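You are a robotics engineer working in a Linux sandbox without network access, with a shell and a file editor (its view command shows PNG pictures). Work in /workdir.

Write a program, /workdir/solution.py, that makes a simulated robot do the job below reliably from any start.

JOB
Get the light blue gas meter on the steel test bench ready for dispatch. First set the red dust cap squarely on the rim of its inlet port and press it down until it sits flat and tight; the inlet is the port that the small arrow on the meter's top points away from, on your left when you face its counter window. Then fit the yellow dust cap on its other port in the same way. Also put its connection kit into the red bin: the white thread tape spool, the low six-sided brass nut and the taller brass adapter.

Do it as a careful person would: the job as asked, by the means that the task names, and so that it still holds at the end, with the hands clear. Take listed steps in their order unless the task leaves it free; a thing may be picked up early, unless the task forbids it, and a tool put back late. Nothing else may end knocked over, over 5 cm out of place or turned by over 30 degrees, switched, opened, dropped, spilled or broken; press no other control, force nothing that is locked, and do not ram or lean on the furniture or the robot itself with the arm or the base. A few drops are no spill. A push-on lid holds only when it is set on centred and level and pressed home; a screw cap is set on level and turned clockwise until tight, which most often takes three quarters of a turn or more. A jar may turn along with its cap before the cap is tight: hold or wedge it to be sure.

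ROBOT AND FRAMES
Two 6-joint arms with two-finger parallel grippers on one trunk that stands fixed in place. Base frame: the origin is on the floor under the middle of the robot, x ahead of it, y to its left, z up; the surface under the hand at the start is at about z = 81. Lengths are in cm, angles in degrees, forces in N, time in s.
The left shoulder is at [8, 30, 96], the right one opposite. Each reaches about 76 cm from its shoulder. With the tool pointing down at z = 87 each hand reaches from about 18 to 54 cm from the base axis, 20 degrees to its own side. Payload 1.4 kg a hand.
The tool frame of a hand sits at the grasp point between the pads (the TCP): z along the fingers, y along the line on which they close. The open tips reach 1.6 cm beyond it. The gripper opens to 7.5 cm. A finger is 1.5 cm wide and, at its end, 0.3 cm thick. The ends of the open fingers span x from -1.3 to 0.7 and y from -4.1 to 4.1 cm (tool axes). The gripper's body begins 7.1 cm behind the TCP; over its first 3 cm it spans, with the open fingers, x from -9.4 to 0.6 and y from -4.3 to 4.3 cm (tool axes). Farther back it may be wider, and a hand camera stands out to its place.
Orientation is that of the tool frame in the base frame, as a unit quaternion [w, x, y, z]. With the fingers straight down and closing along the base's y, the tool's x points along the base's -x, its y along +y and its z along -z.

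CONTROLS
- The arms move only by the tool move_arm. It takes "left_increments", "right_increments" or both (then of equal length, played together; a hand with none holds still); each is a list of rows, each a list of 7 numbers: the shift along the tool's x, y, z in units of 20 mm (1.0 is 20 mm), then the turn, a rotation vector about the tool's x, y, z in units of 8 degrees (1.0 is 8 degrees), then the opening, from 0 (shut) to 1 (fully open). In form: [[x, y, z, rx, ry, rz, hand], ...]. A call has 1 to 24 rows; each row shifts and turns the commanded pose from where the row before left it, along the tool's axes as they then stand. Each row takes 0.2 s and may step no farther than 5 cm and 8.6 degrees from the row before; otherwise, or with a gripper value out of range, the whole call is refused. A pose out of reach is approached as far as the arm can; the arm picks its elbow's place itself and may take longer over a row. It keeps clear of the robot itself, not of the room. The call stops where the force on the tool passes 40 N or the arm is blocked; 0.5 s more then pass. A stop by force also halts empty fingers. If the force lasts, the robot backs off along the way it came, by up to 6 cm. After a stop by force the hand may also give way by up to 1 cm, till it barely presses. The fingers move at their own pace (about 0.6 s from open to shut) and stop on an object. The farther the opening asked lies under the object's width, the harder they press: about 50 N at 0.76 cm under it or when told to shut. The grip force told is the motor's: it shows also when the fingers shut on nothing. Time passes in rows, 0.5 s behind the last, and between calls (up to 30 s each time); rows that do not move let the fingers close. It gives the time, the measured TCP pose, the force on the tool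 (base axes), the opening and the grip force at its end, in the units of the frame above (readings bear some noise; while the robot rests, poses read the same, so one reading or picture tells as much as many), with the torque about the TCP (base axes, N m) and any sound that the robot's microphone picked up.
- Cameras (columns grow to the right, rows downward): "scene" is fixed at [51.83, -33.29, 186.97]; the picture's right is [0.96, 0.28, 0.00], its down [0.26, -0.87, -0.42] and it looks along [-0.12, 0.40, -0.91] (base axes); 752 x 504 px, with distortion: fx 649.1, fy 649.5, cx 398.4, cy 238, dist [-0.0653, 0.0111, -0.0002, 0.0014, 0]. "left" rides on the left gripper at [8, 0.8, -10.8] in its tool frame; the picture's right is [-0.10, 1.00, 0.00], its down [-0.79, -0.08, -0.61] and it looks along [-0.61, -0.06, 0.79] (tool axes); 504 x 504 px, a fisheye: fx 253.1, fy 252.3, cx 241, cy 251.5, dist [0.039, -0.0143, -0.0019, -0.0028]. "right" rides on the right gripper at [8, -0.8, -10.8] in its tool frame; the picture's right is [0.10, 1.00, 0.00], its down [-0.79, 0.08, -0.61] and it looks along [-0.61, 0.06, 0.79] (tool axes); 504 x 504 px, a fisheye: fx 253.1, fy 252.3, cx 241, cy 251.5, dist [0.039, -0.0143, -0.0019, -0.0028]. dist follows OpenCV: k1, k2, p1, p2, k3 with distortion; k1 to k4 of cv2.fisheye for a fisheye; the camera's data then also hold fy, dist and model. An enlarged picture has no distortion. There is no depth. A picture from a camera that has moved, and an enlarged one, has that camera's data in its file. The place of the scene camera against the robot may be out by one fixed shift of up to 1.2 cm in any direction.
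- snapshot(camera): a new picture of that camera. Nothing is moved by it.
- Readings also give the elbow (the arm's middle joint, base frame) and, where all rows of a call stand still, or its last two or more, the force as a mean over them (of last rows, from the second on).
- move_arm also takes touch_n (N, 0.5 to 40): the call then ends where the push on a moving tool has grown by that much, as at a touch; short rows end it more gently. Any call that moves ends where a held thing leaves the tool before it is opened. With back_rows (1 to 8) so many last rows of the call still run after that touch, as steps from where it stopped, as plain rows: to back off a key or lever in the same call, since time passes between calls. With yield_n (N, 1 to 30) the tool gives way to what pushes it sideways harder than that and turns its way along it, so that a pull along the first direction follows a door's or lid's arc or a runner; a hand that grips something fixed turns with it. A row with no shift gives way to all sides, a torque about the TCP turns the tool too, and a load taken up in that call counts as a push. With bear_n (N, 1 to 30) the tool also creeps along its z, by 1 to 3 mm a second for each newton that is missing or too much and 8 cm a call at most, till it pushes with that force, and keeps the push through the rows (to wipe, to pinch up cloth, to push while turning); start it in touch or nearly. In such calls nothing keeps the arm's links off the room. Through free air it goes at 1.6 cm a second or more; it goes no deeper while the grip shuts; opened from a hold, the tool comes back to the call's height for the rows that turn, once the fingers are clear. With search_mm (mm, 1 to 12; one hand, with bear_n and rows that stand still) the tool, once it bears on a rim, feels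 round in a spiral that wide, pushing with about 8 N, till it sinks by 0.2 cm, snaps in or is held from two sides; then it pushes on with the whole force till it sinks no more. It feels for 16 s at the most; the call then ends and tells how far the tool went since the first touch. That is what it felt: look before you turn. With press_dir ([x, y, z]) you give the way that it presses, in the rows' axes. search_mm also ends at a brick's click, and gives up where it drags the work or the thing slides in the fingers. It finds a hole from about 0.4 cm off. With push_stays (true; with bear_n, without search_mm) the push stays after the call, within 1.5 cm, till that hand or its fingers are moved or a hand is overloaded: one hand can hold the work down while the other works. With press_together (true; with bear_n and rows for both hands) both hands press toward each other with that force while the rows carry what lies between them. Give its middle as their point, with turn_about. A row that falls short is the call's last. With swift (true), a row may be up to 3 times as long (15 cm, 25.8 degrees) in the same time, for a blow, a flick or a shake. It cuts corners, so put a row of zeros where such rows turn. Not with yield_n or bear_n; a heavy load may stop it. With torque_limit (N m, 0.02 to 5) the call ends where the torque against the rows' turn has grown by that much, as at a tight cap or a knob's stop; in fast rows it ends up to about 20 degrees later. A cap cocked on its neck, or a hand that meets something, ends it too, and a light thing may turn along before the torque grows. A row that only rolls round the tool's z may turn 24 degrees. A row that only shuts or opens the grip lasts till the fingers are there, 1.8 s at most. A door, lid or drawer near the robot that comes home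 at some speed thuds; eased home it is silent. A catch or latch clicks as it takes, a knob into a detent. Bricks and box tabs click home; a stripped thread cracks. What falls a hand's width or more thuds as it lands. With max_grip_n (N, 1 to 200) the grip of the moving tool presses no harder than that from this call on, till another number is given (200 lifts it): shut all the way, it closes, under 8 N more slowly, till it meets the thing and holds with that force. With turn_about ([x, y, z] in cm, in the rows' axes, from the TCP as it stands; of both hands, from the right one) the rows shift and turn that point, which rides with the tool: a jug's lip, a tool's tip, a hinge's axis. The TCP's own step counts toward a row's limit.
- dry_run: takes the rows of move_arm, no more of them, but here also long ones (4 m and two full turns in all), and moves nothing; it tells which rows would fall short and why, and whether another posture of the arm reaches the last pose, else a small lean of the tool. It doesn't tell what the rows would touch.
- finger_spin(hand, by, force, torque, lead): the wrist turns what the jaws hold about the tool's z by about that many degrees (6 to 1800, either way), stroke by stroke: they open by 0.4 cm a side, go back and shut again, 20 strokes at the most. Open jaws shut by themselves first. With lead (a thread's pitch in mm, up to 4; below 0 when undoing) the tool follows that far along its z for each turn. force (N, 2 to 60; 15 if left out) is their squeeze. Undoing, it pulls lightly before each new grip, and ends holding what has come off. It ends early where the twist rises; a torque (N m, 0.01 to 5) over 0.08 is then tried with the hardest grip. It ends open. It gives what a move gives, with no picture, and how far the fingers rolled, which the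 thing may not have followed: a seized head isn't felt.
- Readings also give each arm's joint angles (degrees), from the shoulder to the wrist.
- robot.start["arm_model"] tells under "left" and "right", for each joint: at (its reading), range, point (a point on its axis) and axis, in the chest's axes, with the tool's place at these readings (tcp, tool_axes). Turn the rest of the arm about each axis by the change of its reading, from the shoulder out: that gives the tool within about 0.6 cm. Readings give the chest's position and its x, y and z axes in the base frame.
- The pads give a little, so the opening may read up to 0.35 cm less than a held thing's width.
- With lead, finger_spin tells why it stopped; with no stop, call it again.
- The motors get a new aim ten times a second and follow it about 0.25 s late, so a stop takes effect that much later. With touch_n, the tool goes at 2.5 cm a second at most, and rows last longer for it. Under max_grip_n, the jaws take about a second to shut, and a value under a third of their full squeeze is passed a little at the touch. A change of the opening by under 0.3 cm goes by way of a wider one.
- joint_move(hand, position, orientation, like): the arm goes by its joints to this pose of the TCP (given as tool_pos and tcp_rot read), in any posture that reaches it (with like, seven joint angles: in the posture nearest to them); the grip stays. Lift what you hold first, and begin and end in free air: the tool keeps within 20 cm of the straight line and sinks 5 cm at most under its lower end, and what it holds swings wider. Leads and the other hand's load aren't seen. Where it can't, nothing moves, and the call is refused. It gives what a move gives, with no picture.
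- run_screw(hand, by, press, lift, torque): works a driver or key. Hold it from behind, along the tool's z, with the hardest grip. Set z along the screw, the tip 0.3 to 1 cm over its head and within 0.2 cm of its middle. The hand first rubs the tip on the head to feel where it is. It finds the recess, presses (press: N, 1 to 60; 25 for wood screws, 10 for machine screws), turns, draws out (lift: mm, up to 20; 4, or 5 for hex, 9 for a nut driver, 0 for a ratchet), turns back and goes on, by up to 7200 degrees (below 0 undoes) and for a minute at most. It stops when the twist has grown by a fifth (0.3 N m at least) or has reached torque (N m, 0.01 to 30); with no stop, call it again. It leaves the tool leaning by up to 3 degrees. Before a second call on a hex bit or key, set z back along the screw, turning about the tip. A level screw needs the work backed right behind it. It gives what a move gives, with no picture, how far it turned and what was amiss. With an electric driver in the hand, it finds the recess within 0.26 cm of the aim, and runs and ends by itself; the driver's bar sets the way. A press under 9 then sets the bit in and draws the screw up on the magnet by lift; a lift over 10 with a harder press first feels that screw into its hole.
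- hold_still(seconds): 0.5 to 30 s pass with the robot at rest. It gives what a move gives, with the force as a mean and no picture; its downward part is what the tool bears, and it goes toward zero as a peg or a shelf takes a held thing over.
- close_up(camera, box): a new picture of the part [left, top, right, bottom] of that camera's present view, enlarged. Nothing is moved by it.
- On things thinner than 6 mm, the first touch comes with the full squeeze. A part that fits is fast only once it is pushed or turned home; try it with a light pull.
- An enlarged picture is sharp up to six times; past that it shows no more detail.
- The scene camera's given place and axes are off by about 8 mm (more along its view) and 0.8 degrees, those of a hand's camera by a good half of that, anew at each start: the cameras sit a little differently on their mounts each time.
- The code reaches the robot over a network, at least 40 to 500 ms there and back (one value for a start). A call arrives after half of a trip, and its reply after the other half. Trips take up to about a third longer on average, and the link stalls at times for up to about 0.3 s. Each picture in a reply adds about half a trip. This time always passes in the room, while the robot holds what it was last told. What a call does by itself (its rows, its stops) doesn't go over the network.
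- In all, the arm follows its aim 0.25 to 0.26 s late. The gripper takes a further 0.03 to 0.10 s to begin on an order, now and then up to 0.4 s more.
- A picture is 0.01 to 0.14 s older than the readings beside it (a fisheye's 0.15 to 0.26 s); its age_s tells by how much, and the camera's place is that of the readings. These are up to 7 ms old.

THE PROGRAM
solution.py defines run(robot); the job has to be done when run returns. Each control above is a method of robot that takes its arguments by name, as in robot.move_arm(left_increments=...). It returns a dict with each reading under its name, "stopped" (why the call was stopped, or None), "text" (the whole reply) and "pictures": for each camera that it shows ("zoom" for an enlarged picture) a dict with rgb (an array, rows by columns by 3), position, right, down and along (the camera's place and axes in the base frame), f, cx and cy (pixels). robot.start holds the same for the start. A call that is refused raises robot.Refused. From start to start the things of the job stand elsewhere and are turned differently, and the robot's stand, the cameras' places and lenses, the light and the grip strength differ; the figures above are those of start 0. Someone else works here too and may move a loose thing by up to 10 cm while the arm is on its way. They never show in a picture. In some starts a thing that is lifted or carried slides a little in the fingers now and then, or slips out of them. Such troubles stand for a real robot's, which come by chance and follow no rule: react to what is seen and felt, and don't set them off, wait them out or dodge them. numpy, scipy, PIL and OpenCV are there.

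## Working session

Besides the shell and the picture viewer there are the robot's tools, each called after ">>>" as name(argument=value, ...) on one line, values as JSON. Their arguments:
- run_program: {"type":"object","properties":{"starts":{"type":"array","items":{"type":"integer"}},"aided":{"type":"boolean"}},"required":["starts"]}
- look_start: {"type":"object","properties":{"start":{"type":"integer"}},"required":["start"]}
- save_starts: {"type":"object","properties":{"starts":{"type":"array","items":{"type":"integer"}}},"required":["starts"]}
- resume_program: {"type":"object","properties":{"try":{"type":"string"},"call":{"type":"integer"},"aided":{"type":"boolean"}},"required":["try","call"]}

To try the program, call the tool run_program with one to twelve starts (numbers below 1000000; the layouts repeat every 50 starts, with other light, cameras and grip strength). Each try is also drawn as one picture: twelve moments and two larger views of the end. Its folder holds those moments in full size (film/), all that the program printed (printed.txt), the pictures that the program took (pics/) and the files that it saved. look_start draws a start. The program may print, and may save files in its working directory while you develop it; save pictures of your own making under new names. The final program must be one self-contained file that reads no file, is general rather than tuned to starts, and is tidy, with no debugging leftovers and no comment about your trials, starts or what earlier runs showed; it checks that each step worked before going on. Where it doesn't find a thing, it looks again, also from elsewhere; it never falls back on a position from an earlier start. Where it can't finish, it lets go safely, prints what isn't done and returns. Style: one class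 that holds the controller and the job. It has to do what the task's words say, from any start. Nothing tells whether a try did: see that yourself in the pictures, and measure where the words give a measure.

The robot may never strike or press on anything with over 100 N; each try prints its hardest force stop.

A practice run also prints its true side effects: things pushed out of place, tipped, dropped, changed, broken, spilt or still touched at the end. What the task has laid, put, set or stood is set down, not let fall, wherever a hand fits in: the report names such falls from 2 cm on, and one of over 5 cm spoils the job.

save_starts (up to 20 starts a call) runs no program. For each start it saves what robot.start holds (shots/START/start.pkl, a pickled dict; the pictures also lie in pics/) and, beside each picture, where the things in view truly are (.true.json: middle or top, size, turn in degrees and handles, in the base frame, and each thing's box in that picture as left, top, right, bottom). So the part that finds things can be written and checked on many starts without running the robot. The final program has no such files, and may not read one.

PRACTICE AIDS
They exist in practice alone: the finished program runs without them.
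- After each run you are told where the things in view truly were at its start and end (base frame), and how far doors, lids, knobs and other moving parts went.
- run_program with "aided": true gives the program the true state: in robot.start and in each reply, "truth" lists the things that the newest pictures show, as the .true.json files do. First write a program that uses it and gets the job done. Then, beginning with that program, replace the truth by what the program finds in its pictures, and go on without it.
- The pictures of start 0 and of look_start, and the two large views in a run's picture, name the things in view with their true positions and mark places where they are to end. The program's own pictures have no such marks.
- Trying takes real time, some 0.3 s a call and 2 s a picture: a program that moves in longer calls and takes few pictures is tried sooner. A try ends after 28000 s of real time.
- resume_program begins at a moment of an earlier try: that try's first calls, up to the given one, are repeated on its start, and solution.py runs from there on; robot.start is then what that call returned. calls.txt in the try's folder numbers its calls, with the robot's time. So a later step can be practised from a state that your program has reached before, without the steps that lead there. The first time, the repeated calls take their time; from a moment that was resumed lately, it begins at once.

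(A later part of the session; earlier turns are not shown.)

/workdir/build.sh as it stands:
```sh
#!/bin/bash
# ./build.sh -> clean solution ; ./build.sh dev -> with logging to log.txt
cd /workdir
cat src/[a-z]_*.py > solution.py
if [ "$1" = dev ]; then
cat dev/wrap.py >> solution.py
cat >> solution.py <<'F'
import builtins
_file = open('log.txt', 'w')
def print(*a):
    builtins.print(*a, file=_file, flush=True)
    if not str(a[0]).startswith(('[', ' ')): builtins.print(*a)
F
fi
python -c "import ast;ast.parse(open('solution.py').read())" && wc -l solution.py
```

```bash
cd /workdir && cat src/g_job.py | sed -n 480,980p
```

```text
                return
            self.travel(hand, *self.viewpoint(hand, name, attempt))

    def inspect_grip(self, hand, needed=True):
        """See how the held cap sits between the fingers."""
        held = self.held[hand]
        position, frame = self.pose(hand)
        origin = position + frame @ held.offset
        upright = frame @ self.present_grip(hand)[0][0].T
        view = self.close_up(hand, origin + upright[:, 2] * 0.8, 3.6)
        poses = [(view.eye + (origin - view.eye) * r, upright @ turn(1, pivot))
                 for r in (0.94, 0.97, 1, 1.03, 1.06) for pivot in (0, -6, 6, -14, 14, -25, 25, -40, 40)]
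        fit = best_fit(view, held.shape, poses, 1.2, lean=5)
        if fit.support > 0.4:
            told = view.axes @ self.lenses[hand].axes.T @ self.skew[hand].T
            held.offset, held.axis = (fit.origin - view.pivot) @ told, fit.axes[:, 2] @ told
        elif needed:
            raise RuntimeError(f'the {held.name} does not sit properly in the fingers')

    # ------------------------------------------------------------ picking and putting

    def rate_pick(self, hand, name, origin):
        grip = self.shapes[name].grip
        under = [port for port in PORTS if 'meter' in self.things and length(self.port(port) - origin) < 4.5]
        rating = self.rate(hand, self.grips(hand, name), origin, grip.width + 2.6, (name, *under), (0, 2.5, 5, 10))
        if grip.period:
            rating.score -= 0.04 * np.abs(wrap(HEADINGS - self.things[name].yaw, grip.period))
        return rating

    def grasp(self, hand, name, position, frame, way):
        """Come down along a way to a pose round a thing and shut the fingers. Returns the thing's width."""
        self.creep(hand, position + 3 * way, frame, 0.2)
        if self.creep(hand, position, frame) > 0.45:
            raise RuntimeError(f'the hand does not get to the {name}')
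        self.set_fingers(hand, 0)
        width = self.reading[hand + '_opening']
        if not 0.8 < width < 2 * self.shapes[name].half[0] + 0.3:
            raise RuntimeError(f'the fingers missed the {name}')
        return width

    def pick(self, hand, name, wishes):
        """Take up a thing that has just been located, with the tilt that suits both it and the wishes' scores."""
        model, tilt = self.shapes[name], None
        self.upset.discard(name)
        for look in range(4):
            if look < 2:
                self.watch_meter(hand, self.things[name].origin)
            origin = self.things[name].origin
            rating = self.rate_pick(hand, name, origin)
            rooms = rating.score.max(1)
            if tilt is None or rooms[tilt] < 0:
                tilt = (np.minimum(rooms, wishes) + 0.2 * (rooms + wishes) - 0.004 * TILTS).argmax()
            rating.score[np.arange(len(TILTS)) != tilt] = NO_GOOD
            position, frame, way = self.best(hand, rating, name, 0.01 * (look > 0))
            looking = frame @ turn(1, max(TILTS[tilt] - MOST_LOOKING_TILT, 0))
            height = np.clip(3.6 + origin[2] - (position + looking @ self.lenses[hand].eye)[2], 6, 10)
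            hover = position + height * (UP + slant(hand, position, looking, height))
            here, axes = self.pose(hand)
            if look == 3 or (look and length(here - hover) < 1.5 and length(to_vector(looking.T @ axes)) < 3):
                break
            self.opening[hand] = min(model.grip.width + 2.6, FULL_OPENING)
            self.travel(hand, hover, looking)
            if not self.confirm(name, hand, 3.0):
                raise RuntimeError(f'the {name} is no longer where it was')
        width = self.grasp(hand, name, position, frame, way)
        position, frame = self.pose(hand)
        del self.things[name]
        self.held[hand] = SimpleNamespace(name=name, shape=model, width=width, axis=frame[2], source=origin,
                                          offset=(origin - position) @ frame * [1, 0, 1])
        self.rise(hand, 6)

    def rate_puts(self, hand, name, grips, places):
        """Rate the grips for setting a thing down at each of the (origin, merit) places."""
        if not places:
            raise RuntimeError(f'there is no free place for the {name}')
        model, walls, ratings = self.shapes[name], self.solids(('bin', name))[1:], []
        for origin, merit in places:
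            beneath = [item for item in self.stowed
                       if self.things[item].origin[2] + self.shapes[item].height < origin[2] + 0.2]
            rating = self.rate(hand, grips, origin, model.grip.width + 0.8, ('bin', name, *beneath), (0, 2, 5, 10), 1.1)
            passing = origin + rating.ways * max(self.bench + 8 - origin[2], 4)
            rating.score += np.where(distance_to(walls, passing) > model.half[0] + 0.3, merit, NO_GOOD)
            ratings.append(vars(rating))
        return SimpleNamespace(**{key: np.concatenate([rating[key] for rating in ratings], 1) for key in ratings[0]})

    def bin_places(self, name, step, drops):
        """Where a thing can go in the bin: best on the floor, else squarely on the spool, else on what is there."""
        radius, places = self.shapes[name].half[0], []
        for x in np.arange(-3, 3.1, step):
            for y in np.arange(-4.5, 4.6, step):
                room = min(5.2 - abs(x), y + 7.1, 6.5 - y) - radius
                gaps = {item: length(at[:2] - [x, y]) - self.shapes[item].half[0] - radius
                        for item, at in self.stowed.items()}
                tops = [self.stowed[item][2] + self.shapes[item].height for item, gap in gaps.items() if gap < 0.2]
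                left_free = np.hypot(abs(x) + 1.5, y - 3.2) - 5.5 if name != KIT[-1] else 0
                merit = min(room, 0.8, *gaps.values()) - 0.8 + 0.7 * min(left_free, 0)
                if room > 0.2:
                    places.append(([x, y, max(tops)], -2.5) if tops else ([x, y, BIN_FLOOR], merit))
        if list(self.stowed) == ['tape']:
            places.append((self.stowed['tape'] + UP * self.shapes['tape'].height, -0.7))
        return [(self.place('bin', place) + UP * drop, merit + DROPS[drop])
                for place, merit in places for drop in drops if place[2] + drop < HIGHEST_RELEASE]

    def bench_places(self, near):
        """Free places along the bench's front edge, those near a point preferred."""
        rows = self.edge + np.array([5, 9]) if self.edge else [near[0]]
        places = [np.array([x, y, self.bench]) for x in rows for y in np.arange(-48, 49, 4)]
        return [(place, -0.01 * length(place - near)) for place in places if distance_to(self.solids()[1:], place) > 5]

    def plan_put(self, hand, places, what, lean=0):
        """The best pose for setting the held thing down at one of the places, and its way up."""
        rating = self.rate_puts(hand, self.held[hand].name, self.present_grip(hand, lean + LEANS), places)
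        rating.score -= 0.05 * np.abs(LEANS)[:, None]
        return self.best(hand, rating, what, 0.002)

    def put(self, hand, position, frame, way):
        """Lower the held thing along a way until it stands, let go and lift the hand."""
        held = self.held[hand]
        self.creep(hand, position + 9 * way, frame, 0.2, 3)
        self.creep(hand, position + 3 * way, frame, 0.2, 3)
        self.creep(hand, position - 0.3 * UP, frame, 0.15, 3)
        if self.pose(hand)[0][2] > position[2] + 1.2:
            raise RuntimeError(f'something is in the way of the {held.name}')
        self.let_go(hand, 0.9)
        self.creep(hand, position + 10 * way, frame, calls=1)

    def let_go(self, hand, gap):
        """Stop pushing the held thing down, then open the fingers by a gap."""
        self.play(hand, [self.joints(hand)] * 2)
        held, self.held[hand] = self.held[hand], None
        position, frame = self.pose(hand)
        self.things[held.name] = SimpleNamespace(origin=position + frame @ held.offset, yaw=0.0)
        self.set_fingers(hand, self.reading[hand + '_opening'] + gap)

    def put_on_bench(self, hand, places, lean=0):
        position, frame, way = self.plan_put(hand, places, 'bench', lean)
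        self.travel(hand, position + 9 * way, frame)
        self.put(hand, position, frame, way)

    # ------------------------------------------------------------ getting at the ports

    def rate_port(self, hand, port, grips):
        """Rate the grips for holding a cap just over a port's rim, with some reach to spare."""
        rating = self.rate(hand, grips, self.port(port) + UP * (RIM + 0.5), 5.6, (port, *CAPS), (-0.5 - SKIRT, 0, 2, 4))
        rating.score -= 0.06 * np.maximum(50 - inverse(hand, rating.positions, rating.frames)[..., 2], 0)
        return rating

    def port_wishes(self, hand, port):
        """How well each of TILTS suits a hand for capping a port."""
        return self.rate_port(hand, port, self.grips(hand, 'red cap')).score.max(1) - 0.04 * np.maximum(TILTS - 68, 0)

    def ease(self):
        """How well the hands get at the harder one of the open ports."""
        return min(max(self.port_wishes(hand, port).max() for hand in SIDE) for port in PORTS.keys() - self.capped)

    def near_port(self):
        return min(PORTS, key=lambda port: self.port(port)[0])

    def needs_shift(self):
        """Whether the meter should be shifted; a cap on its near port would come loose by it."""
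        if self.near_port() in self.capped:
            return False
        if self.shifted_to is None:
            return self.ease() < LEAST_EASE
        return length(self.things['meter'].origin - self.shifted_to) > 3

    def plan_shift(self, astray):
        """A handy pose for the meter close to its home, as the near port's shift and a turn."""
        meter, near = self.things['meter'], self.near_port()
        start, plans = self.port(near), []
        others = {name: thing for name, thing in self.things.items() if name != 'meter'}
        for pull, swing in METER_MOVES:
            origin = meter.origin - astray + pull * unit(start - meter.origin)
            yaw = meter.yaw + wrap(self.home.yaw - meter.yaw, 180) + swing
            self.things['meter'] = SimpleNamespace(origin=origin, yaw=yaw)
            body = [solid(origin, self.shapes['meter'].half, 0, origin[2], yaw)]
            gaps = [distance_to(body, thing.origin) - self.shapes[name].half[1] for name, thing in others.items()]
            merit = np.clip(self.ease(), -5, 1.6) + min([2.5, *gaps]) - 0.05 * length(origin - meter.origin)
            plans.append((merit - 0.005 * abs(swing), self.port(near) - start, yaw - meter.yaw))
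        self.things['meter'] = meter
        return max(plans, key=lambda plan: plan[0])[1:]

    def shift_meter(self):
        """Take the meter by its near port and slide it on the bench to where both ports are within reach."""
        self.park(*SIDE)
        meter = self.things['meter']
        from_above = self.examine('meter', 'scene', meter.origin, meter.yaw, 4.0) or meter
        hand, near = self.locate('meter'), self.near_port()
        if length(self.things['meter'].origin - meter.origin) > 3:
            raise RuntimeError('the meter has been moved')
        shift, swing = self.plan_shift((from_above.origin - self.home.origin) * [1, 1, 0])

        def round_port():
            rating = self.rate_pick(hand, 'port', self.port(near))
            rating.score -= 0.02 * np.abs(TILTS - 60)[:, None]
            return self.best(hand, rating, near)

        position, frame, way = round_port()
        self.opening[hand] = FULL_OPENING
        self.travel(hand, position + 5 * way, frame)
        self.measure_port(hand, near, 1.5)
        self.grasp(hand, 'port', *round_port())
        meter, pivot, start = self.things['meter'], self.port(near), self.joints(hand)
        position, frame = self.pose(hand)
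        position, origin = pivot + shift + (np.array([position, meter.origin]) - pivot) @ turn(2, swing).T
        self.things['meter'] = SimpleNamespace(origin=origin, yaw=meter.yaw + swing)
        goal = inverse(hand, position, turn(2, swing) @ frame)
        for share in (*np.linspace(0, 1, int(length(shift)) + 2)[1:], 1, 1):
            lag = start + share * (goal - start) - self.joints(hand)
            self.play(hand, joint_path([self.aim[hand], self.aim[hand] + 0.7 * lag], 0.4))
        self.play(hand, joint_path([self.aim[hand], self.joints(hand)], 0.4))
        self.set_fingers(hand, FULL_OPENING)
        self.rise(hand, 5)

    # ------------------------------------------------------------ the caps

    def rests_on(self, cap, port):
        offset = self.things[cap].origin - self.port(port) - UP * (RIM - SKIRT)
        return length(offset[:2]) < 0.9 and abs(offset[2]) < 0.7

    def fetch_cap(self, hand, cap, helper, wishes):
        """Take up a located cap with a tilt that the wishes allow; the helper first moves it if it lies badly."""

        def worth(origin):
            return np.minimum(self.rate_pick(hand, cap, origin).score.max(1), wishes).max()

        origin = self.things[cap].origin
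        present = worth(origin)
        if present < min(0.5, wishes.max() - 0.3):
            places = [(place, merit + min(worth(place), 1.2)) for place, merit in self.bench_places(origin)]
            places = [(place, merit) for place, merit in places if merit > max(present, NO_GOOD / 2) + 0.2]
            if places:
                self.pick(helper, cap, self.rate_puts(helper, cap, self.grips(helper, cap), places).score.max(1))
                self.put_on_bench(helper, places)
                helper = None
        if helper != hand:
            self.locate(cap, hand)
        self.pick(hand, cap, wishes)

    def locate_upright(self, cap):
        """Locate a cap; if it lies on its back or stands on its edge, tip it over until it is upright."""
        for _ in range(4):
            hand = self.locate(cap)
            if self.edge is None:
                self.find_edge(hand, cap)
            if self.shapes[cap] is SHAPES[cap]:
                return hand
            on_back = self.shapes[cap].rotation[2, 2] < -0.5
            wishes = np.where(TILTS > 72, TILTS / 8 - 8.6, NO_GOOD) if on_back else np.full(len(TILTS), 2.0)
            self.fetch_cap(hand, cap, hand, wishes)
            places = [(place + UP, merit) for place, merit in self.bench_places(self.held[hand].source)]
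            self.put_on_bench(hand, places, -128 if on_back else -45)
            self.upset.add(cap)
        raise RuntimeError(f'the {cap} does not come upright')

    def measure_port(self, hand, port, reach):
        """Fit the port's thread in a close-up and shift the meter to match."""
        meter = self.things['meter']
        fit = self.examine('port', hand, self.port(port), meter.yaw, reach)
        if not fit:
            raise RuntimeError(f'the {port} is not where it was')
        self.level(hand, fit)
        meter.origin = meter.origin + fit.origin - self.port(port)

    def seat(self, hand, port):
        """Hook the held cap's near edge over the port's rim, level it so that it sinks on, and let go."""
        before = self.things['meter'].origin
        self.locate('meter', hand)
        if length(self.things['meter'].origin - before) > 3 and self.needs_shift():
            raise RuntimeError('the meter has been moved')
        self.inspect_grip(hand)
        rating = self.rate_port(hand, port, self.present_grip(hand, (0, -3, 3)))
        rating.score[1:] -= 1.5
        position, frame, way = self.best(hand, rating, port)
        ahead = heading_of(frame)
        last_lean = -np.degrees(ahead @ frame @ self.held[hand].axis)
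        swing = turn(2, np.degrees(np.arctan2(ahead[1], ahead[0])))
        lowest_look = np.clip(self.port(port)[2] + 1.8 - (position + frame @ self.lenses[hand].eye)[2], 1.0, 4.5)

        def over_rim(height, beyond=0.0, lean=last_lean):
            (grip,), (lever,) = self.present_grip(hand, [lean])
            target = self.port(port) + UP * (RIM + height) + (way - UP) * max(height - 1, 0) + ahead * beyond
            return target - swing @ lever, swing @ grip

        def has_room(lean):
            joints = inverse(hand, *over_rim(-0.8, 0, lean))
            room = clearance(hand, joints, self.spheres(hand, 4.3), self.solids((port, *CAPS)))
            return reachable(joints, 0.5) and room > LEAST_ROOM

        def depth():
            here, axes = self.pose(hand)
            return RIM - (here + axes @ self.held[hand].offset - self.port(port))[2]

        self.travel(hand, *over_rim(max(lowest_look, 3.0)))
        self.measure_port(hand, port, 1.5)
        for beyond in (0, -0.15, 0.15, -0.3):
            self.creep(hand, *over_rim(lowest_look))
            self.inspect_grip(hand)
            self.measure_port(hand, port, 0.4)
            lean = next(filter(has_room, (8, 6, 4, 2)), last_lean)
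            self.creep(hand, *over_rim(0.3, beyond - 0.7, lean), 0.08, 5)
            for pose in ((-0.9, beyond - 0.7, lean), (-1.0, beyond + 0.3, lean), (-0.8, beyond + 0.15)):
                self.creep(hand, *over_rim(*pose), 0.1, 2)
            if depth() > 0.4:
                here, axes = self.pose(hand)
                self.creep(hand, here - UP * (SKIRT + 0.1 - depth()), axes, 0.1, 3)
                self.inspect_grip(hand, needed=False)
            if depth() > 0.8:
                self.let_go(hand, 1.4)
                self.rise(hand, 5)
                return
            self.creep(hand, *over_rim(0.6), calls=2)
        raise RuntimeError(f'the cap does not slip over the {port}')

    def press(self, hand, cap, port):
        """Press the middle of the seated cap with the shut fingertips until it snaps home."""
        frames = attitude(TILTS, 0)
        grips = frames @ self.skew[hand].T, frames @ TIP_CORNER

        def on_top():
            rating = self.rate(hand, grips, self.things[cap].origin + UP * SHAPES[cap].height, 0.8, (port, cap), (0, 4))
            rating.score -= 0.1 * np.maximum(TILTS - 74, 0)[:, None]
            return self.best(hand, rating, cap, 0.01)

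        for force in (18, 24, 30):
            position, frame, way = on_top()
            self.opening[hand] = 0.8
            self.travel(hand, position + 4 * way, frame)
            if not self.confirm(cap, hand, 1.0) or not self.rests_on(cap, port):
                raise RuntimeError(f'the {cap} does not sit squarely on the {port}')
            position, frame, way = on_top()
            self.creep(hand, position + 0.4 * UP, frame, 0.08)
            self.creep(hand, position - 0.3 * UP, frame, calls=2)
            here, axes, joint_axes, joint_points = forward(hand, self.joints(hand))
            arms = np.cross(here + axes @ TIP_CORNER - joint_points, -UP) / 100
            stroke = np.degrees(np.sum(arms * joint_axes, 1) * force / STIFFNESS)
            shares = np.r_[np.linspace(0.1, 1, 10), 1, 1, 1, np.linspace(0.9, 0, 10)]
            self.play(hand, self.aim[hand] + shares[:, None] * stroke)
            self.rise(hand, 4)
            if self.snapped:
                return
        raise RuntimeError(f'the {cap} does not snap home')

    def choose_hand(self, port):
        """The hand for a port, the right one if it has room enough, and how well each of TILTS suits it there."""
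        wishes = {'right': self.port_wishes('right', port)}
        if wishes['right'].max() < 0.6:
            self.locate('meter', 'left')
            wishes['left'] = self.port_wishes('left', port)
        hand = max(wishes, key=lambda hand: wishes[hand].max() - 0.5 * (hand == 'left'))
        if wishes[hand].max() < NO_GOOD / 2:
            raise RuntimeError(f'neither hand has room at the {port}')
        return hand, wishes[hand]

    def fit_cap(self, cap, port):
        self.locate('meter', 'right')
        if self.needs_shift():
            self.attempt('meter', self.shift_meter, times=3)
            self.locate('meter', 'right')
            self.shifted_to = self.things['meter'].origin
        hand, wishes = self.choose_hand(port)
        helper = self.locate_upright(cap)
        if self.rests_on(cap, port):
            hand = helper
        else:
            self.snapped = False
            self.fetch_cap(hand, cap, helper, wishes)
            self.seat(hand, port)
        self.press(hand, cap, port)
        del self.things[cap]
        self.capped.append(port)
        self.shapes['meter'] = meter_shape(self.capped)

    # ------------------------------------------------------------ the kit

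    def note_stowed(self, name):
        """Note where a thing stands in the bin; False if it is not in there."""
        box = self.things['bin']
        offset = (self.things[name].origin - box.origin) @ turn(2, box.yaw)
        self.stowed.pop(name, None)
        if np.all(np.abs(offset) < [5.2, 7.2, 5]):
            self.stowed[name] = offset
        return name in self.stowed

    def check_stowed(self, hand, name):
        """Look for a thing that was let go in the bin. Where the walls hide it, it must not show anywhere else."""
        self.locate('bin', hand)
        if not self.confirm(name, hand):
            self.park(hand)
            if not self.examine(name, 'scene', self.things[name].origin, None, 3.0):
                self.survey(name)
        if not self.note_stowed(name):
            raise RuntimeError(f'the {name} is not in the bin')

    def stow(self, name):
        self.locate('bin', 'left')
        if name not in self.things:
            self.survey(name)
        if name in self.things and self.note_stowed(name):
            return
        hand = self.locate(name)
        if self.note_stowed(name):
            return
        places = self.bin_places(name, 1.5, (0, 1.4, 2.8))
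        self.pick(hand, name, self.rate_puts(hand, name, self.grips(hand, name), places).score.max(1))
        self.locate('bin', hand)
        for look in range(4):
            position, frame, way = self.plan_put(hand, self.bin_places(name, 0.75, DROPS), 'bin')
            if look == 3 or (look and length(self.pose(hand)[0] - position - 10 * way) < 3):
                break
            self.travel(hand, position + 10 * way, frame)
            if not self.confirm('bin', hand):
                raise RuntimeError('the bin is no longer where it was')
        self.put(hand, position, frame, way)
        self.note_stowed(name)
        self.check_stowed(hand, name)

    # ------------------------------------------------------------ the whole job

    def get_clear(self, hand):
        """Get a hand empty and away from the things, setting down what it holds."""
        if self.held[hand]:
            self.rise(hand, 6)
            self.put_on_bench(hand, self.bench_places(self.held[hand].source))
        elif not self.is_parked(hand):
            self.set_fingers(hand, self.reading[hand + '_opening'] + 1.5)
            self.rise(hand, 6)

    def succeeds(self, what, step, *arguments):
        try:
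            step(*arguments)
        except (RuntimeError, self.robot.Refused) as trouble:
            print(f'{what}: {trouble}')
            return False
        return True

    def attempt(self, what, step, *arguments, times=ATTEMPTS):
        """Try a step until it works, getting the hands clear after each failure."""
        for _ in range(times):
            if self.succeeds(what, step, *arguments):
                return True
            if what in UPSET_SHAPES:
                self.upset.add(what)
            for hand in SIDE:
                for _ in range(3):
                    if self.succeeds(f'{hand} hand', self.get_clear, hand):
                        break
        return False

    def prepare(self):
        for hand in SIDE:
            self.calibrate(hand)
        self.survey('meter', 'bin', *CAPS, *KIT)

    def run(self):
        undone = []
        self.attempt('looking round', self.prepare)
        for cap, port in CAPS.items():
            if undone or not self.attempt(cap, self.fit_cap, cap, port):
                undone.append(f'the {cap} is not on the {port}')
        self.attempt('meter', self.locate, 'meter', 'left', times=1)
        for name in KIT:
            if not self.attempt(name, self.stow, name):
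                undone.append(f'the {name} is not in the bin')
        if not self.attempt('parking', self.park, *SIDE):
            undone.append('the hands are not parked')
        print('Not done: ' + '; '.join(undone) if undone else 'The meter is capped and its kit is in the bin.')


def run(robot):
    Job(robot).run()
```

```bash
cd /workdir && cat src/a_head.py; cat dev/wrap.py; cat dev/audit.py; cp -r src src_v9
```

```text
"""Cap both ports of the light blue gas meter and put its connection kit into the red bin.

Lengths are in cm, angles in degrees and forces in N, in the base frame unless said otherwise.
"""
from collections import namedtuple
from types import SimpleNamespace

import cv2
import numpy as np
from scipy.ndimage import map_coordinates
from scipy.optimize import least_squares
from scipy.spatial.transform import Rotation

UP = np.array([0.0, 0.0, 1.0])
SIDE = {'left': 1.0, 'right': -1.0}
PLAN_CELL = 0.2  # cm per pixel of a plan view
ATTEMPTS = 5

CAPS = {'red cap': 'inlet', 'yellow cap': 'outlet'}
KIT = ('tape', 'nut', 'adapter')
LOOKALIKES = ('yellow cap', 'nut', 'adapter')
BENCH = 81.0
METER_HEIGHT = 24.57  # from the bench to the feet of the ports
PORTS = {'inlet': -6.5, 'outlet': 6.5}  # along the meter's arrow
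RIM = 3.43  # over a port's foot
SKIRT = 1.2  # how far a cap sinks over the rim
BIN_FLOOR = 0.4
BIN_WALLS = (  # x, y, half size and height, in the bin's own frame
    (-5.55, 0, (0.2, 7.9), 8), (5.55, 0, (0.2, 7.9), 8), (0, 7.75, (5.7, 0.2), 8), (0, 7.1, (5.5, 0.5), 7),
    (0, -7.6, (5.7, 0.3), 4.6), (-5.1, -7.75, (0.5, 0.2), 8), (5.1, -7.75, (0.5, 0.2), 8))
DROPS = {0: 0, 0.7: -0.3, 1.4: -0.55, 2.8: -1.5}  # heights for letting go where the hand is cramped, and their merit
HIGHEST_RELEASE = 4.4  # over the bin's foot
LEANS = np.array([-4, 0, 4, 8])  # by which a thing may be off upright as it is set down
LEAST_ROOM = -0.2
LEAST_EASE = -1.2  # where the hands have less room at a port, the meter is shifted
METER_MOVES = ((0, 0), (2, 0), (3.5, 0), (3.5, -12), (3.5, 12), (3.5, -22), (3.5, 22))  # pull and turn, from its home
LEAST_EVIDENCE = 0.2  # for the way in which the meter's arrow points
NO_GOOD = -99.0

FULL_OPENING = 7.5
PARKED = np.array([23.0, 47, 99])  # these places are for the left hand; the right one's are mirrored
CLEAR = np.array([33.0, 36, 97])
LOOKOUTS = (((33, 32, 105), 20, 0), ((34, 12, 120), 45, -20), ((34, 46, 105), 20, 10))  # place, tilt, heading
TILTS = np.arange(10, 91, 2.5)
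MOST_LOOKING_TILT = 75  # beyond it a hand's camera loses sight of the bench before it
HEADINGS = np.arange(-90, 91, 5)

Grip = namedtuple('Grip', 'width height period')  # height of the fingertips; period of the best headings


# ---------------------------------------------------------------- rotations

def turn(axis, degrees):
    """Rotation about the x, y or z axis (0, 1, 2); an array of angles gives a stack."""
    angle = np.radians(degrees)
    i, j = (axis + 1) % 3, (axis + 2) % 3
    matrix = np.zeros(np.shape(angle) + (3, 3))
    matrix[..., axis, axis] = 1
    matrix[..., i, i] = matrix[..., j, j] = np.cos(angle)
    matrix[..., j, i], matrix[..., i, j] = np.sin(angle), -np.sin(angle)
    return matrix


def to_vector(matrix):
    return Rotation.from_matrix(matrix).as_rotvec(degrees=True)


def to_matrix(vector):
    return Rotation.from_rotvec(vector, degrees=True).as_matrix()


def attitude(tilt, heading):
    """Tool axes with the fingers raised by tilt from straight down toward heading, closing level."""
    return turn(2, heading) @ turn(1, 180 - tilt)


def heading_of(frames):
    """The level direction in which a tilted tool points."""
    return unit(np.cross(frames[..., 1], UP))


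def length(vectors):
    return np.linalg.norm(vectors, axis=-1)


def unit(vectors):
    return vectors / (length(vectors)[..., None] + 1e-9)


def wrap(degrees, period=360):
    return (degrees + period / 2) % period - period / 2


# ================= development logging only
import pickle, functools, time as _time, traceback
np.set_printoptions(suppress=True, linewidth=220, precision=2)
_LOG = []; _J = []; _TRUTH = {}; _NAMES = {'meter': 'gas meter', 'bin': 'flat-cell bin', 'tape': 'thread tape', 'nut': 'union nut', 'adapter': 'brass adapter', 'red cap': 'dust cap', 'yellow cap': 'dust cap'}
class _Spy:
    def __init__(s, robot): s._r = robot; s.start = robot.start; s.Refused = robot.Refused; s.truth = []; s.take(robot.start)
    def take(s, r):
        t = r.get('truth') or []
        t = t['things'] if isinstance(t, dict) else t
        if t: s.truth = t
        return r
    def __getattr__(s, k):
        f = getattr(s._r, k)
        def g(**kw):
            r = s.take(f(**kw)); s.n = s.__dict__.get('n', 0) + 1
            for l in r['text'].splitlines():
                if l.startswith('heard'): print('     ', l)
            return r
        return g
def _true(name, near):
    c = [t for t in _J[0].robot.truth if t['name'] == _NAMES.get(name, 'gas meter') and 'foot_top_z' in t]
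    if not c: return ''
    t = min(c, key=lambda t: length(np.array(t['centre']) - near)); o = np.array([*t['centre'][:2], t['foot_top_z'][0]])
    if t['name'] == 'gas meter':
        o = o + turn(2, t['yaw']) @ [0, 1.6, 24.57]
        if name != 'meter': o = min((o + turn(2, t['yaw']) @ [x, 0, 0] for x in (-6.5, 6.5)), key=lambda p: length(p - near))
    return f"err {(near - o).round(1)} ty{t['yaw']:.0f} tt{t['tilt']}"
def _say(*a): print(f"[{_J[0].robot.__dict__.get('n', 0)} {_J[0].reading['time']:.0f}]", *a)
_best_fit = best_fit
def best_fit(view, shape, poses, reach, lean):
    f = _best_fit(view, shape, poses, reach, lean); name = ([k for k, v in SHAPES.items() if v.parts is shape.parts] + ['meter'])[0]; rest = {1: '', -1: ' UPSIDE', 0: ' SIDE'}[round(shape.rotation[2, 2])]
    v = dict(vars(view)); v['rgb'] = cv2.imencode('.jpg', np.clip(view.rgb, 0, 255).astype(np.uint8), [cv2.IMWRITE_JPEG_QUALITY, 97])[1]
    _LOG.append(dict(name=name, rest=rest, view=v, origin=f.origin, axes=f.axes, support=f.support, truth=_J[0].robot.truth, guess=poses[len(poses) // 2], reach=reach, capped=list(_J[0].capped)))
    _say(f"  fit#{len(_LOG)-1} {name}{rest} {'scene' if view.eye[2] > 150 else 'hand'} {f.origin.round(1)} y{np.degrees(np.arctan2(f.axes[1,0], f.axes[0,0])):.0f} ln {np.degrees(np.cross(f.axes[:,2], UP))[:2].round(0)} sup {f.support:.2f} t{f.tint:.2f}", _true(name, f.origin))
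    return f
def _desc(job, hand):
    p, F = job.pose(hand); F = F @ job.skew[hand]
    return f"{hand[0]} at {p.round(1)} tilt {np.degrees(np.arccos(-F[2,2])):.0f} hd {np.degrees(np.arctan2(-F[0,1], F[1,1])):.0f} op {job.reading[hand+'_opening']}"
def _hook(name, after=None, before=None):
    f = getattr(Job, name)
    @functools.wraps(f)
    def g(s, *a, **k):
        n0 = s.robot.__dict__.get('n', 0)
        if before: before(s, a)
        r = f(s, *a, **k)
        if after: after(s, a, r, s.robot.__dict__.get('n', 0) - n0)
        return r
    setattr(Job, name, g)
_hook('travel', lambda s, a, r, n: _say('travel', _desc(s, a[0])))
_hook('creep', lambda s, a, r, n: _say(f'  creep {n}', _desc(s, a[0]), 'miss', s.pose(a[0])[0] - a[1], 'lead', (s.aim[a[0]] - s.joints(a[0])).round(1)))
_hook('calibrate', lambda s, a, r, n: _say('mount', a[0], s.mount[a[0]], n))
_hook('level', lambda s, a, r, n: _say('     skew', to_vector(s.skew[a[0]]).round(1), '->', a[1].origin))
_hook('find_edge', lambda s, a, r, n: _say('edge', s.edge))
_hook('best', lambda s, a, r, n: _say('  best', a[2], 'score %.2f' % a[1].score.max(), r[0], r[2]))
_hook('set_fingers', lambda s, a, r, n: _say('fingers', _desc(s, a[0])))
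_hook('inspect_grip', lambda s, a, r, n: _say('  grip', s.held[a[0]].offset, s.held[a[0]].axis))
for _n in ('fetch_cap', 'seat', 'press', 'stow', 'pick', 'put', 'survey', 'locate', 'get_clear', 'fit_cap', 'shift_meter', 'watch_meter'):
    _hook(_n, before=lambda s, a, _n=_n: _say('==', _n, *[x for x in a if isinstance(x, (str, list))]))
_hook('plan_shift', lambda s, a, r, n: _say('shift plan', r, 'ease now %.2f' % s.ease()))
_SERVO = []; _play = Job.play
def _logged_play(s, hand, path):
    a0, j0 = np.array(s.aim[hand]), s.joints(hand)
    try: _play(s, hand, path)
    finally: _SERVO.append((s.robot.__dict__.get('n', 0), hand, a0, j0, np.array(path), s.joints(hand), np.array(s.reading[hand + '_contact_force']), s.reading[hand + '_opening'], bool(s.held[hand])))
Job.play = _logged_play
_sight = Job.support_in_sight
def _logged_sight(s, name, view, fit):
    r = _sight(s, name, view, fit)
    if abs(r - fit.support) > 0.02: _say('     in sight %.2f' % r)
    return r
Job.support_in_sight = _logged_sight
_arrow = arrow_match
def arrow_match(*a):
    m = _arrow(*a); _say('     arrow %.2f' % m); return m
_edge = front_edge
def front_edge(view, near):
    v = dict(vars(view)); v['rgb'] = cv2.imencode('.jpg', np.clip(view.rgb, 0, 255).astype(np.uint8), [cv2.IMWRITE_JPEG_QUALITY, 97])[1]
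    _LOG.append(dict(name='edge', view=v, origin=near, truth=_J[0].robot.truth)); return _edge(view, near)
_lip = lip_match
def lip_match(*a):
    m = _lip(*a); _say('     lip %.2f' % m); return m
def run(robot):
    job = Job(_Spy(robot)); _J.append(job)
    try: job.run()
    except Exception: print(traceback.format_exc())
    finally: pickle.dump(_LOG, open('log.pkl', 'wb')); pickle.dump(_SERVO, open('servo.pkl', 'wb'))
_let_go = Job.let_go
def _logged_let_go(s, hand, gap):
    h = s.held[hand]; p, F = s.pose(hand)
    if h.name in CAPS and p[2] > 100:
        o = p + F @ h.offset; port = min(PORTS, key=lambda k: length(s.port(k) - o))
        _say('seated', h.name, 'off', o - s.port(port) - UP * RIM, 'axis', F @ h.axis)
    _let_go(s, hand, gap)
Job.let_go = _logged_let_go
import sys,glob,pickle,re,numpy as np
np.set_printoptions(suppress=True,precision=1,linewidth=200)
for d in sorted(glob.glob(f'/workdir/runs/{sys.argv[1]}_start*')):
    L=pickle.load(open(d+'/log.pkl','rb')); T=open(d+'/log.txt').read().splitlines()
    call={int(m[2]):int(m[1]) for l in T for m in [re.match(r'\[(\d+) \d+\]\s+fit#(\d+)',l)] if m}
    last={}; moves=[]; caps={}
    for i,e in enumerate(L):
        for t in e['truth']:
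            if 'foot_top_z' not in t: continue
            c=np.array(t['centre'])
            if t['name'] in('gas meter','flat-cell bin') and c[2]<100:
                p=last.get(t['name'])
                if p is not None and np.linalg.norm(c-p[0])>0.25: moves.append(f"{t['name'][-5:]} {c-p[0]} calls {p[1]}-{call.get(i)}")
                last[t['name']]=(c,call.get(i),t['yaw'])
            if t['name']=='dust cap' and c[2]>100:
                m=last['gas meter']; a=np.radians(m[2]); o=(c-m[0])[:2]@np.array([[np.cos(a),-np.sin(a)],[np.sin(a),np.cos(a)]])
                if abs(abs(o[0])-6.5)<0.4 and c[2]<108.8: caps['in' if o[0]<0 else 'out']=(c[2],t['tilt'],caps.get('in' if o[0]<0 else 'out',(0,0,call.get(i)))[2])
    txt='\n'.join(T)
    seats=[len(re.findall(r'fit#\d+ port',s.split('== press')[0]))-1 for s in txt.split('== seat')[1:]]
    press=[len(re.findall(r'\] travel',s.split('==')[0])) for s in txt.split('== press')[1:]]
    tilts=re.findall(r'== seat (\w)',txt),[re.findall(r'tilt (\d+)',s.split('seated')[0])[-1] for s in txt.split('== seat')[1:]]
    print(d.split('start')[1],'caps',caps,'snaps',txt.count('heard: snap'),'seat looks',seats,'press',press,tilts,'surveys',txt.count('== survey'),moves,set(re.findall('heard: (.*)',txt))-{'snap'} or '')
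```

```bash
cd /workdir && ./build.sh dev
```

```text
1733 solution.py
```

>>> run_program(starts=[27,127,177,24,74,3], aided=true)

```text
start 27: the program ran to its end; ended at 534 s after 304 calls; force stops 0; side effects: none; picture: runs/037_start27/film.png
truly, at the start (base frame, cm): gas meter middle [63.9, -6.4, 95.0], turned 3.0 degrees; thread tape middle [58.8, 10.6, 81.7], turned 87.0 degrees; flat-cell bin middle [67.7, 25.7, 85.0], turned -180.0 degrees; union nut middle [54.1, 35.9, 81.9], turned -14.0 degrees; brass adapter middle [58.8, 47.2, 83.0], turned -164.0 degrees; dust cap middle [56.0, -27.0, 81.8], turned -90.0 degrees; dust cap middle [58.0, -21.0, 81.8], turned -90.0 degrees; clamp button middle [49.6, 47.5, 76.7], slid to -0.0 (shut 0.0, open 0.4); left flap latch middle [51.4, 41.8, 58.4], slid to 0.0 (shut 0.0, open 2.0); flow nozzle middle [79.5, 29.6, 83.1], turned -90.0 degrees; flow nozzle middle [79.0, 22.6, 83.1], turned -70.0 degrees; blanking cap middle [80.0, -37.0, 81.3], turned -90.0 degrees; jack knob middle [79.5, -18.0, 85.2], turned to 1079.3 degrees (shut 0.0, open 1080.0); worn gasket middle [78.5, 12.6, 81.1], turned -90.0 degrees; pipe clamp middle [79.9, -46.2, 81.7], turned 110.0 degrees
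truly, at the end (base frame, cm): gas meter middle [61.0, -7.4, 95.0], turned 12.0 degrees; thread tape middle [68.4, 27.9, 82.1], turned 75.0 degrees; flat-cell bin middle [67.7, 25.7, 85.0], turned -180.0 degrees; union nut middle [69.9, 27.6, 83.8], turned 0.0 degrees; brass adapter middle [69.9, 22.1, 83.4], turned 141.0 degrees; clamp button middle [49.6, 47.5, 76.7], slid to -0.0 (shut 0.0, open 0.4)
truly, parts that move: clamp button slides from 0 (shut) to 4 (open) mm: -0 at the start, -0 to -0 on the way, -0 at the end; left flap latch slides from 0 (shut) to 20 (open) mm: 0 at the start, 0 to 0 on the way, 0 at the end; jack knob turns from 0 (shut) to 1080 (open) degrees: 1079.3 at the start, 1079.3 to 1079.3 on the way, 1079.3 at the end; pipe sealing head slides from 0 (shut) to 9 (open) mm: 3.3 at the start, 3.3 to 3.3 on the way, 3.3 at the end; pick-up head turns from 0 (shut) to 50 (open) degrees: 0 at the start, 0 to 0 on the way, 0 at the end; jack plate slides from 0 (shut) to 24 (open) mm: 24 at the start, 24 to 24 on the way, 24 at the end; jack link turns from -10 (shut) to 1 (open) degrees: -0 at the start, -0 to -0 on the way, -0 at the end; jack link turns from -10 (shut) to 1 (open) degrees: -0 at the start, -0 to -0 on the way, -0 at the end
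The meter is capped and its kit is in the bin.

start 127: the program ran to its end; ended at 472 s after 271 calls; force stops 0; side effects: none; picture: runs/037_start127/film.png
truly, at the start (base frame, cm): gas meter middle [63.9, -6.4, 95.0], turned 3.0 degrees; thread tape middle [58.8, 10.6, 81.7], turned 87.0 degrees; flat-cell bin middle [67.7, 25.7, 85.0], turned -180.0 degrees; union nut middle [54.1, 35.9, 81.9], turned -14.0 degrees; brass adapter middle [58.8, 47.2, 83.0], turned -164.0 degrees; dust cap middle [56.0, -27.0, 81.8], turned -90.0 degrees; dust cap middle [58.0, -21.0, 81.8], turned -90.0 degrees; clamp button middle [49.6, 47.5, 76.7], slid to -0.0 (shut 0.0, open 0.4); left flap latch middle [51.4, 41.8, 58.4], slid to 0.0 (shut 0.0, open 2.0); flow nozzle middle [79.5, 29.6, 83.1], turned -90.0 degrees; flow nozzle middle [79.0, 22.6, 83.1], turned -70.0 degrees; blanking cap middle [80.0, -37.0, 81.3], turned -90.0 degrees; jack knob middle [79.5, -18.0, 85.2], turned to 1079.3 degrees (shut 0.0, open 1080.0); worn gasket middle [78.5, 12.6, 81.1], turned -90.0 degrees; pipe clamp middle [79.9, -46.2, 81.7], turned 110.0 degrees
truly, at the end (base frame, cm): gas meter middle [63.9, -6.4, 95.0], turned 3.0 degrees; thread tape middle [69.2, 27.2, 82.1], turned 113.0 degrees; flat-cell bin middle [67.7, 25.7, 85.0], turned -180.0 degrees; union nut middle [70.0, 27.5, 83.8], turned 0.0 degrees; brass adapter middle [69.8, 22.2, 83.4], turned 144.0 degrees; clamp button middle [49.6, 47.5, 76.7], slid to -0.0 (shut 0.0, open 0.4)
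truly, parts that move: clamp button slides from 0 (shut) to 4 (open) mm: -0 at the start, -0 to -0 on the way, -0 at the end; left flap latch slides from 0 (shut) to 20 (open) mm: 0 at the start, 0 to 0 on the way, 0 at the end; jack knob turns from 0 (shut) to 1080 (open) degrees: 1079.3 at the start, 1079.3 to 1079.3 on the way, 1079.3 at the end; pipe sealing head slides from 0 (shut) to 9 (open) mm: 3.3 at the start, 3.3 to 3.3 on the way, 3.3 at the end; pick-up head turns from 0 (shut) to 50 (open) degrees: 0 at the start, 0 to 0 on the way, 0 at the end; jack plate slides from 0 (shut) to 24 (open) mm: 24 at the start, 24 to 24 on the way, 24 at the end; jack link turns from -10 (shut) to 1 (open) degrees: -0 at the start, -0 to -0 on the way, -0 at the end; clamp ram slides from -1 (shut) to 34 (open) mm: 0 at the start, 0 to 0 on the way, 0 at the end
The meter is capped and its kit is in the bin.

start 177: the program ran to its end; ended at 504 s after 267 calls; force stops 0; side effects: none; picture: runs/037_start177/film.png
truly, at the start (base frame, cm): gas meter middle [63.9, -6.4, 95.0], turned 3.0 degrees; thread tape middle [58.8, 10.6, 81.7], turned 87.0 degrees; flat-cell bin middle [67.7, 25.7, 85.0], turned -180.0 degrees; union nut middle [54.1, 35.9, 81.9], turned -14.0 degrees; brass adapter middle [58.8, 47.2, 83.0], turned -164.0 degrees; dust cap middle [56.0, -27.0, 81.8], turned -90.0 degrees; dust cap middle [58.0, -21.0, 81.8], turned -90.0 degrees; clamp button middle [49.6, 47.5, 76.7], slid to -0.0 (shut 0.0, open 0.4); left flap latch middle [51.4, 41.8, 58.4], slid to 0.0 (shut 0.0, open 2.0); flow nozzle middle [79.5, 29.6, 83.1], turned -90.0 degrees; flow nozzle middle [79.0, 22.6, 83.1], turned -70.0 degrees; blanking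 cap middle [80.0, -37.0, 81.3], turned -90.0 degrees; jack knob middle [79.5, -18.0, 85.2], turned to 1079.3 degrees (shut 0.0, open 1080.0); worn gasket middle [78.5, 12.6, 81.1], turned -90.0 degrees; pipe clamp middle [79.9, -46.2, 81.7], turned 110.0 degrees
truly, at the end (base frame, cm): gas meter middle [63.9, -6.4, 95.0], turned 3.0 degrees; thread tape middle [69.0, 27.5, 82.1], turned 111.0 degrees; flat-cell bin middle [67.7, 25.7, 85.0], turned -180.0 degrees; union nut middle [68.9, 27.4, 83.8], turned 0.0 degrees; brass adapter middle [69.2, 22.2, 83.4], turned 135.0 degrees; clamp button middle [49.6, 47.5, 76.7], slid to -0.0 (shut 0.0, open 0.4)
truly, parts that move: clamp button slides from 0 (shut) to 4 (open) mm: -0 at the start, -0 to -0 on the way, -0 at the end; left flap latch slides from 0 (shut) to 20 (open) mm: 0 at the start, 0 to 0 on the way, 0 at the end; jack knob turns from 0 (shut) to 1080 (open) degrees: 1079.3 at the start, 1079.3 to 1079.3 on the way, 1079.3 at the end; pipe sealing head slides from 0 (shut) to 9 (open) mm: 3.3 at the start, 3.3 to 3.3 on the way, 3.3 at the end; pick-up head turns from 0 (shut) to 50 (open) degrees: 0 at the start, 0 to 0 on the way, 0 at the end; jack plate slides from 0 (shut) to 24 (open) mm: 24 at the start, 24 to 24 on the way, 24 at the end; jack link turns from -10 (shut) to 1 (open) degrees: -0 at the start, -0 to -0 on the way, -0 at the end; jack link turns from -10 (shut) to 1 (open) degrees: -0 at the start, -0 to -0 on the way, -0 at the end
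The meter is capped and its kit is in the bin.

start 24: the program ran to its end; ended at 489 s after 249 calls; force stops 0; side effects: none; picture: runs/037_start24/film.png
truly, at the start (base frame, cm): gas meter middle [55.6, -4.7, 95.0], turned -156.0 degrees; thread tape middle [50.8, 24.6, 81.7], turned -42.0 degrees; flat-cell bin middle [64.0, 30.6, 85.0], turned 0.0 degrees; union nut middle [48.4, 50.8, 81.9], turned 131.0 degrees; brass adapter middle [67.1, 56.0, 83.0], turned -48.0 degrees; dust cap middle [51.0, -27.0, 81.8], turned -90.0 degrees; dust cap middle [53.0, -21.0, 81.8], turned -90.0 degrees; clamp button middle [44.6, 47.5, 76.7], slid to -0.0 (shut 0.0, open 0.4); left flap latch middle [46.4, 41.8, 58.4], slid to 0.0 (shut 0.0, open 2.0); worn gasket middle [73.5, 24.6, 81.1], turned -90.0 degrees; flow nozzle middle [74.0, 34.6, 83.1], turned -70.0 degrees; blanking cap middle [75.0, -37.0, 81.3], turned -90.0 degrees; jack knob middle [74.5, -18.0, 85.2], turned to 1079.3 degrees (shut 0.0, open 1080.0); flow nozzle middle [74.5, 41.6, 83.1], turned -90.0 degrees; pipe clamp middle [74.9, -46.2, 81.7], turned 110.0 degrees; gasket middle [75.0, 4.6, 81.1], turned -90.0 degrees
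truly, at the end (base frame, cm): gas meter middle [55.6, -4.7, 95.0], turned -156.0 degrees; thread tape middle [65.3, 29.2, 82.1], turned -32.0 degrees; flat-cell bin middle [64.0, 30.6, 85.0], turned 0.0 degrees; union nut middle [65.3, 29.4, 83.8], turned 113.0 degrees; brass adapter middle [66.5, 33.7, 83.4], turned -29.0 degrees; clamp button middle [44.6, 47.5, 76.7], slid to -0.0 (shut 0.0, open 0.4)
truly, parts that move: clamp button slides from 0 (shut) to 4 (open) mm: -0 at the start, -0 to -0 on the way, -0 at the end; left flap latch slides from 0 (shut) to 20 (open) mm: 0 at the start, 0 to 0 on the way, 0 at the end; jack knob turns from 0 (shut) to 1080 (open) degrees: 1079.3 at the start, 1079.3 to 1079.3 on the way, 1079.3 at the end; right flap latch slides from 0 (shut) to 20 (open) mm: 0 at the start, 0 to 0 on the way, 0 at the end; pipe sealing head slides from 0 (shut) to 9 (open) mm: 3.3 at the start, 3.3 to 3.3 on the way, 3.3 at the end; pick-up head turns from 0 (shut) to 50 (open) degrees: 0 at the start, 0 to 0 on the way, 0 at the end; jack plate slides from 0 (shut) to 24 (open) mm: 24 at the start, 24 to 24 on the way, 24 at the end; jack link turns from -10 (shut) to 1 (open) degrees: -0 at the start, -0 to -0 on the way, -0 at the end
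The meter is capped and its kit is in the bin.

start 74: the program ran to its end; ended at 609 s after 288 calls; force stops 0; side effects: none; picture: runs/037_start74/film.png
truly, at the start (base frame, cm): gas meter middle [55.6, -4.7, 95.0], turned -156.0 degrees; thread tape middle [50.8, 24.6, 81.7], turned -42.0 degrees; flat-cell bin middle [64.0, 30.6, 85.0], turned 0.0 degrees; union nut middle [48.4, 50.8, 81.9], turned 131.0 degrees; brass adapter middle [67.1, 56.0, 83.0], turned -48.0 degrees; dust cap middle [51.0, -27.0, 81.8], turned -90.0 degrees; dust cap middle [53.0, -21.0, 81.8], turned -90.0 degrees; clamp button middle [44.6, 47.5, 76.7], slid to -0.0 (shut 0.0, open 0.4); left flap latch middle [46.4, 41.8, 58.4], slid to 0.0 (shut 0.0, open 2.0); flow nozzle middle [74.0, 34.6, 83.1], turned -70.0 degrees; worn gasket middle [73.5, 24.6, 81.1], turned -90.0 degrees; blanking cap middle [75.0, -37.0, 81.3], turned -90.0 degrees; jack knob middle [74.5, -18.0, 85.2], turned to 1079.3 degrees (shut 0.0, open 1080.0); flow nozzle middle [74.5, 41.6, 83.1], turned -90.0 degrees; pipe clamp middle [74.9, -46.2, 81.7], turned 110.0 degrees; right flap latch middle [46.4, -61.8, 58.4], slid to 0.0 (shut 0.0, open 2.0)
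truly, at the end (base frame, cm): gas meter middle [55.6, -4.7, 95.0], turned -156.0 degrees; thread tape middle [65.9, 29.2, 82.1], turned -33.0 degrees; flat-cell bin middle [64.0, 30.6, 85.0], turned 0.0 degrees; union nut middle [66.0, 28.7, 83.8], turned 113.0 degrees; brass adapter middle [66.7, 34.2, 83.4], turned -24.0 degrees; clamp button middle [44.6, 47.5, 76.7], slid to -0.0 (shut 0.0, open 0.4)
truly, parts that move: clamp button slides from 0 (shut) to 4 (open) mm: -0 at the start, -0 to -0 on the way, -0 at the end; left flap latch slides from 0 (shut) to 20 (open) mm: 0 at the start, 0 to 0 on the way, 0 at the end; jack knob turns from 0 (shut) to 1080 (open) degrees: 1079.3 at the start, 1079.3 to 1079.3 on the way, 1079.3 at the end; right flap latch slides from 0 (shut) to 20 (open) mm: 0 at the start, 0 to 0 on the way, 0 at the end; pipe sealing head slides from 0 (shut) to 9 (open) mm: 3.3 at the start, 3.3 to 3.3 on the way, 3.3 at the end; pick-up head turns from 0 (shut) to 50 (open) degrees: 0 at the start, 0 to 0 on the way, 0 at the end; jack plate slides from 0 (shut) to 24 (open) mm: 24 at the start, 24 to 24 on the way, 24 at the end; jack link turns from -10 (shut) to 1 (open) degrees: -0 at the start, -0 to -0 on the way, -0 at the end
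adapter: the adapter slipped out of the fingers
The meter is capped and its kit is in the bin.

start 3: the program ran to its end; ended at 509 s after 254 calls; force stops 0; side effects: none; picture: runs/037_start3/film.png
truly, at the start (base frame, cm): gas meter middle [51.7, -2.4, 95.0], turned 160.0 degrees; thread tape middle [43.0, 35.6, 81.7], turned 131.0 degrees; flat-cell bin middle [61.9, 25.0, 85.0], turned 0.0 degrees; union nut middle [48.5, 22.3, 81.9], turned -84.0 degrees; brass adapter middle [47.2, 48.7, 83.0], turned -55.0 degrees; dust cap middle [46.0, -27.0, 81.8], turned -90.0 degrees; dust cap middle [48.0, -21.0, 81.8], turned -90.0 degrees; clamp button middle [39.6, 47.5, 76.7], slid to -0.0 (shut 0.0, open 0.4); blanking cap middle [70.0, -37.0, 81.3], turned -90.0 degrees; jack knob middle [69.5, -18.0, 85.2], turned to 1079.3 degrees (shut 0.0, open 1080.0); left flap latch middle [41.4, 41.8, 58.4], slid to 0.0 (shut 0.0, open 2.0); flow nozzle middle [71.9, 29.0, 83.1], turned -70.0 degrees; flow nozzle middle [72.4, 36.0, 83.1], turned -90.0 degrees; pipe clamp middle [69.9, -46.2, 81.7], turned 110.0 degrees; worn gasket middle [71.4, 19.0, 81.1], turned -90.0 degrees; jack link middle [82.0, -24.6, 86.2], turned to -0.0 degrees (shut -10.0, open 1.0)
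truly, at the end (base frame, cm): gas meter middle [51.7, -2.4, 95.0], turned 160.0 degrees; thread tape middle [63.5, 23.4, 82.1], turned 109.0 degrees; flat-cell bin middle [61.9, 25.0, 85.0], turned 0.0 degrees; union nut middle [62.9, 23.3, 83.8], turned -59.0 degrees; brass adapter middle [60.2, 28.3, 83.4], turned -80.0 degrees; clamp button middle [39.6, 47.5, 76.7], slid to -0.0 (shut 0.0, open 0.4)
truly, parts that move: clamp button slides from 0 (shut) to 4 (open) mm: -0 at the start, -0 to -0 on the way, -0 at the end; jack knob turns from 0 (shut) to 1080 (open) degrees: 1079.3 at the start, 1079.3 to 1079.3 on the way, 1079.3 at the end; left flap latch slides from 0 (shut) to 20 (open) mm: 0 at the start, 0 to 0 on the way, 0 at the end; jack link turns from -10 (shut) to 1 (open) degrees: -0 at the start, -0 to -0 on the way, -0 at the end; right flap latch slides from 0 (shut) to 20 (open) mm: 0 at the start, 0 to 0 on the way, 0 at the end; jack plate slides from 0 (shut) to 24 (open) mm: 24 at the start, 24 to 24 on the way, 24 at the end; pipe sealing head slides from 0 (shut) to 9 (open) mm: 3.3 at the start, 3.3 to 3.3 on the way, 3.3 at the end; pick-up head turns from 0 (shut) to 50 (open) degrees: 0 at the start, 0 to 0 on the way, 0 at the end
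adapter: the fingers missed the adapter
The meter is capped and its kit is in the bin.
```

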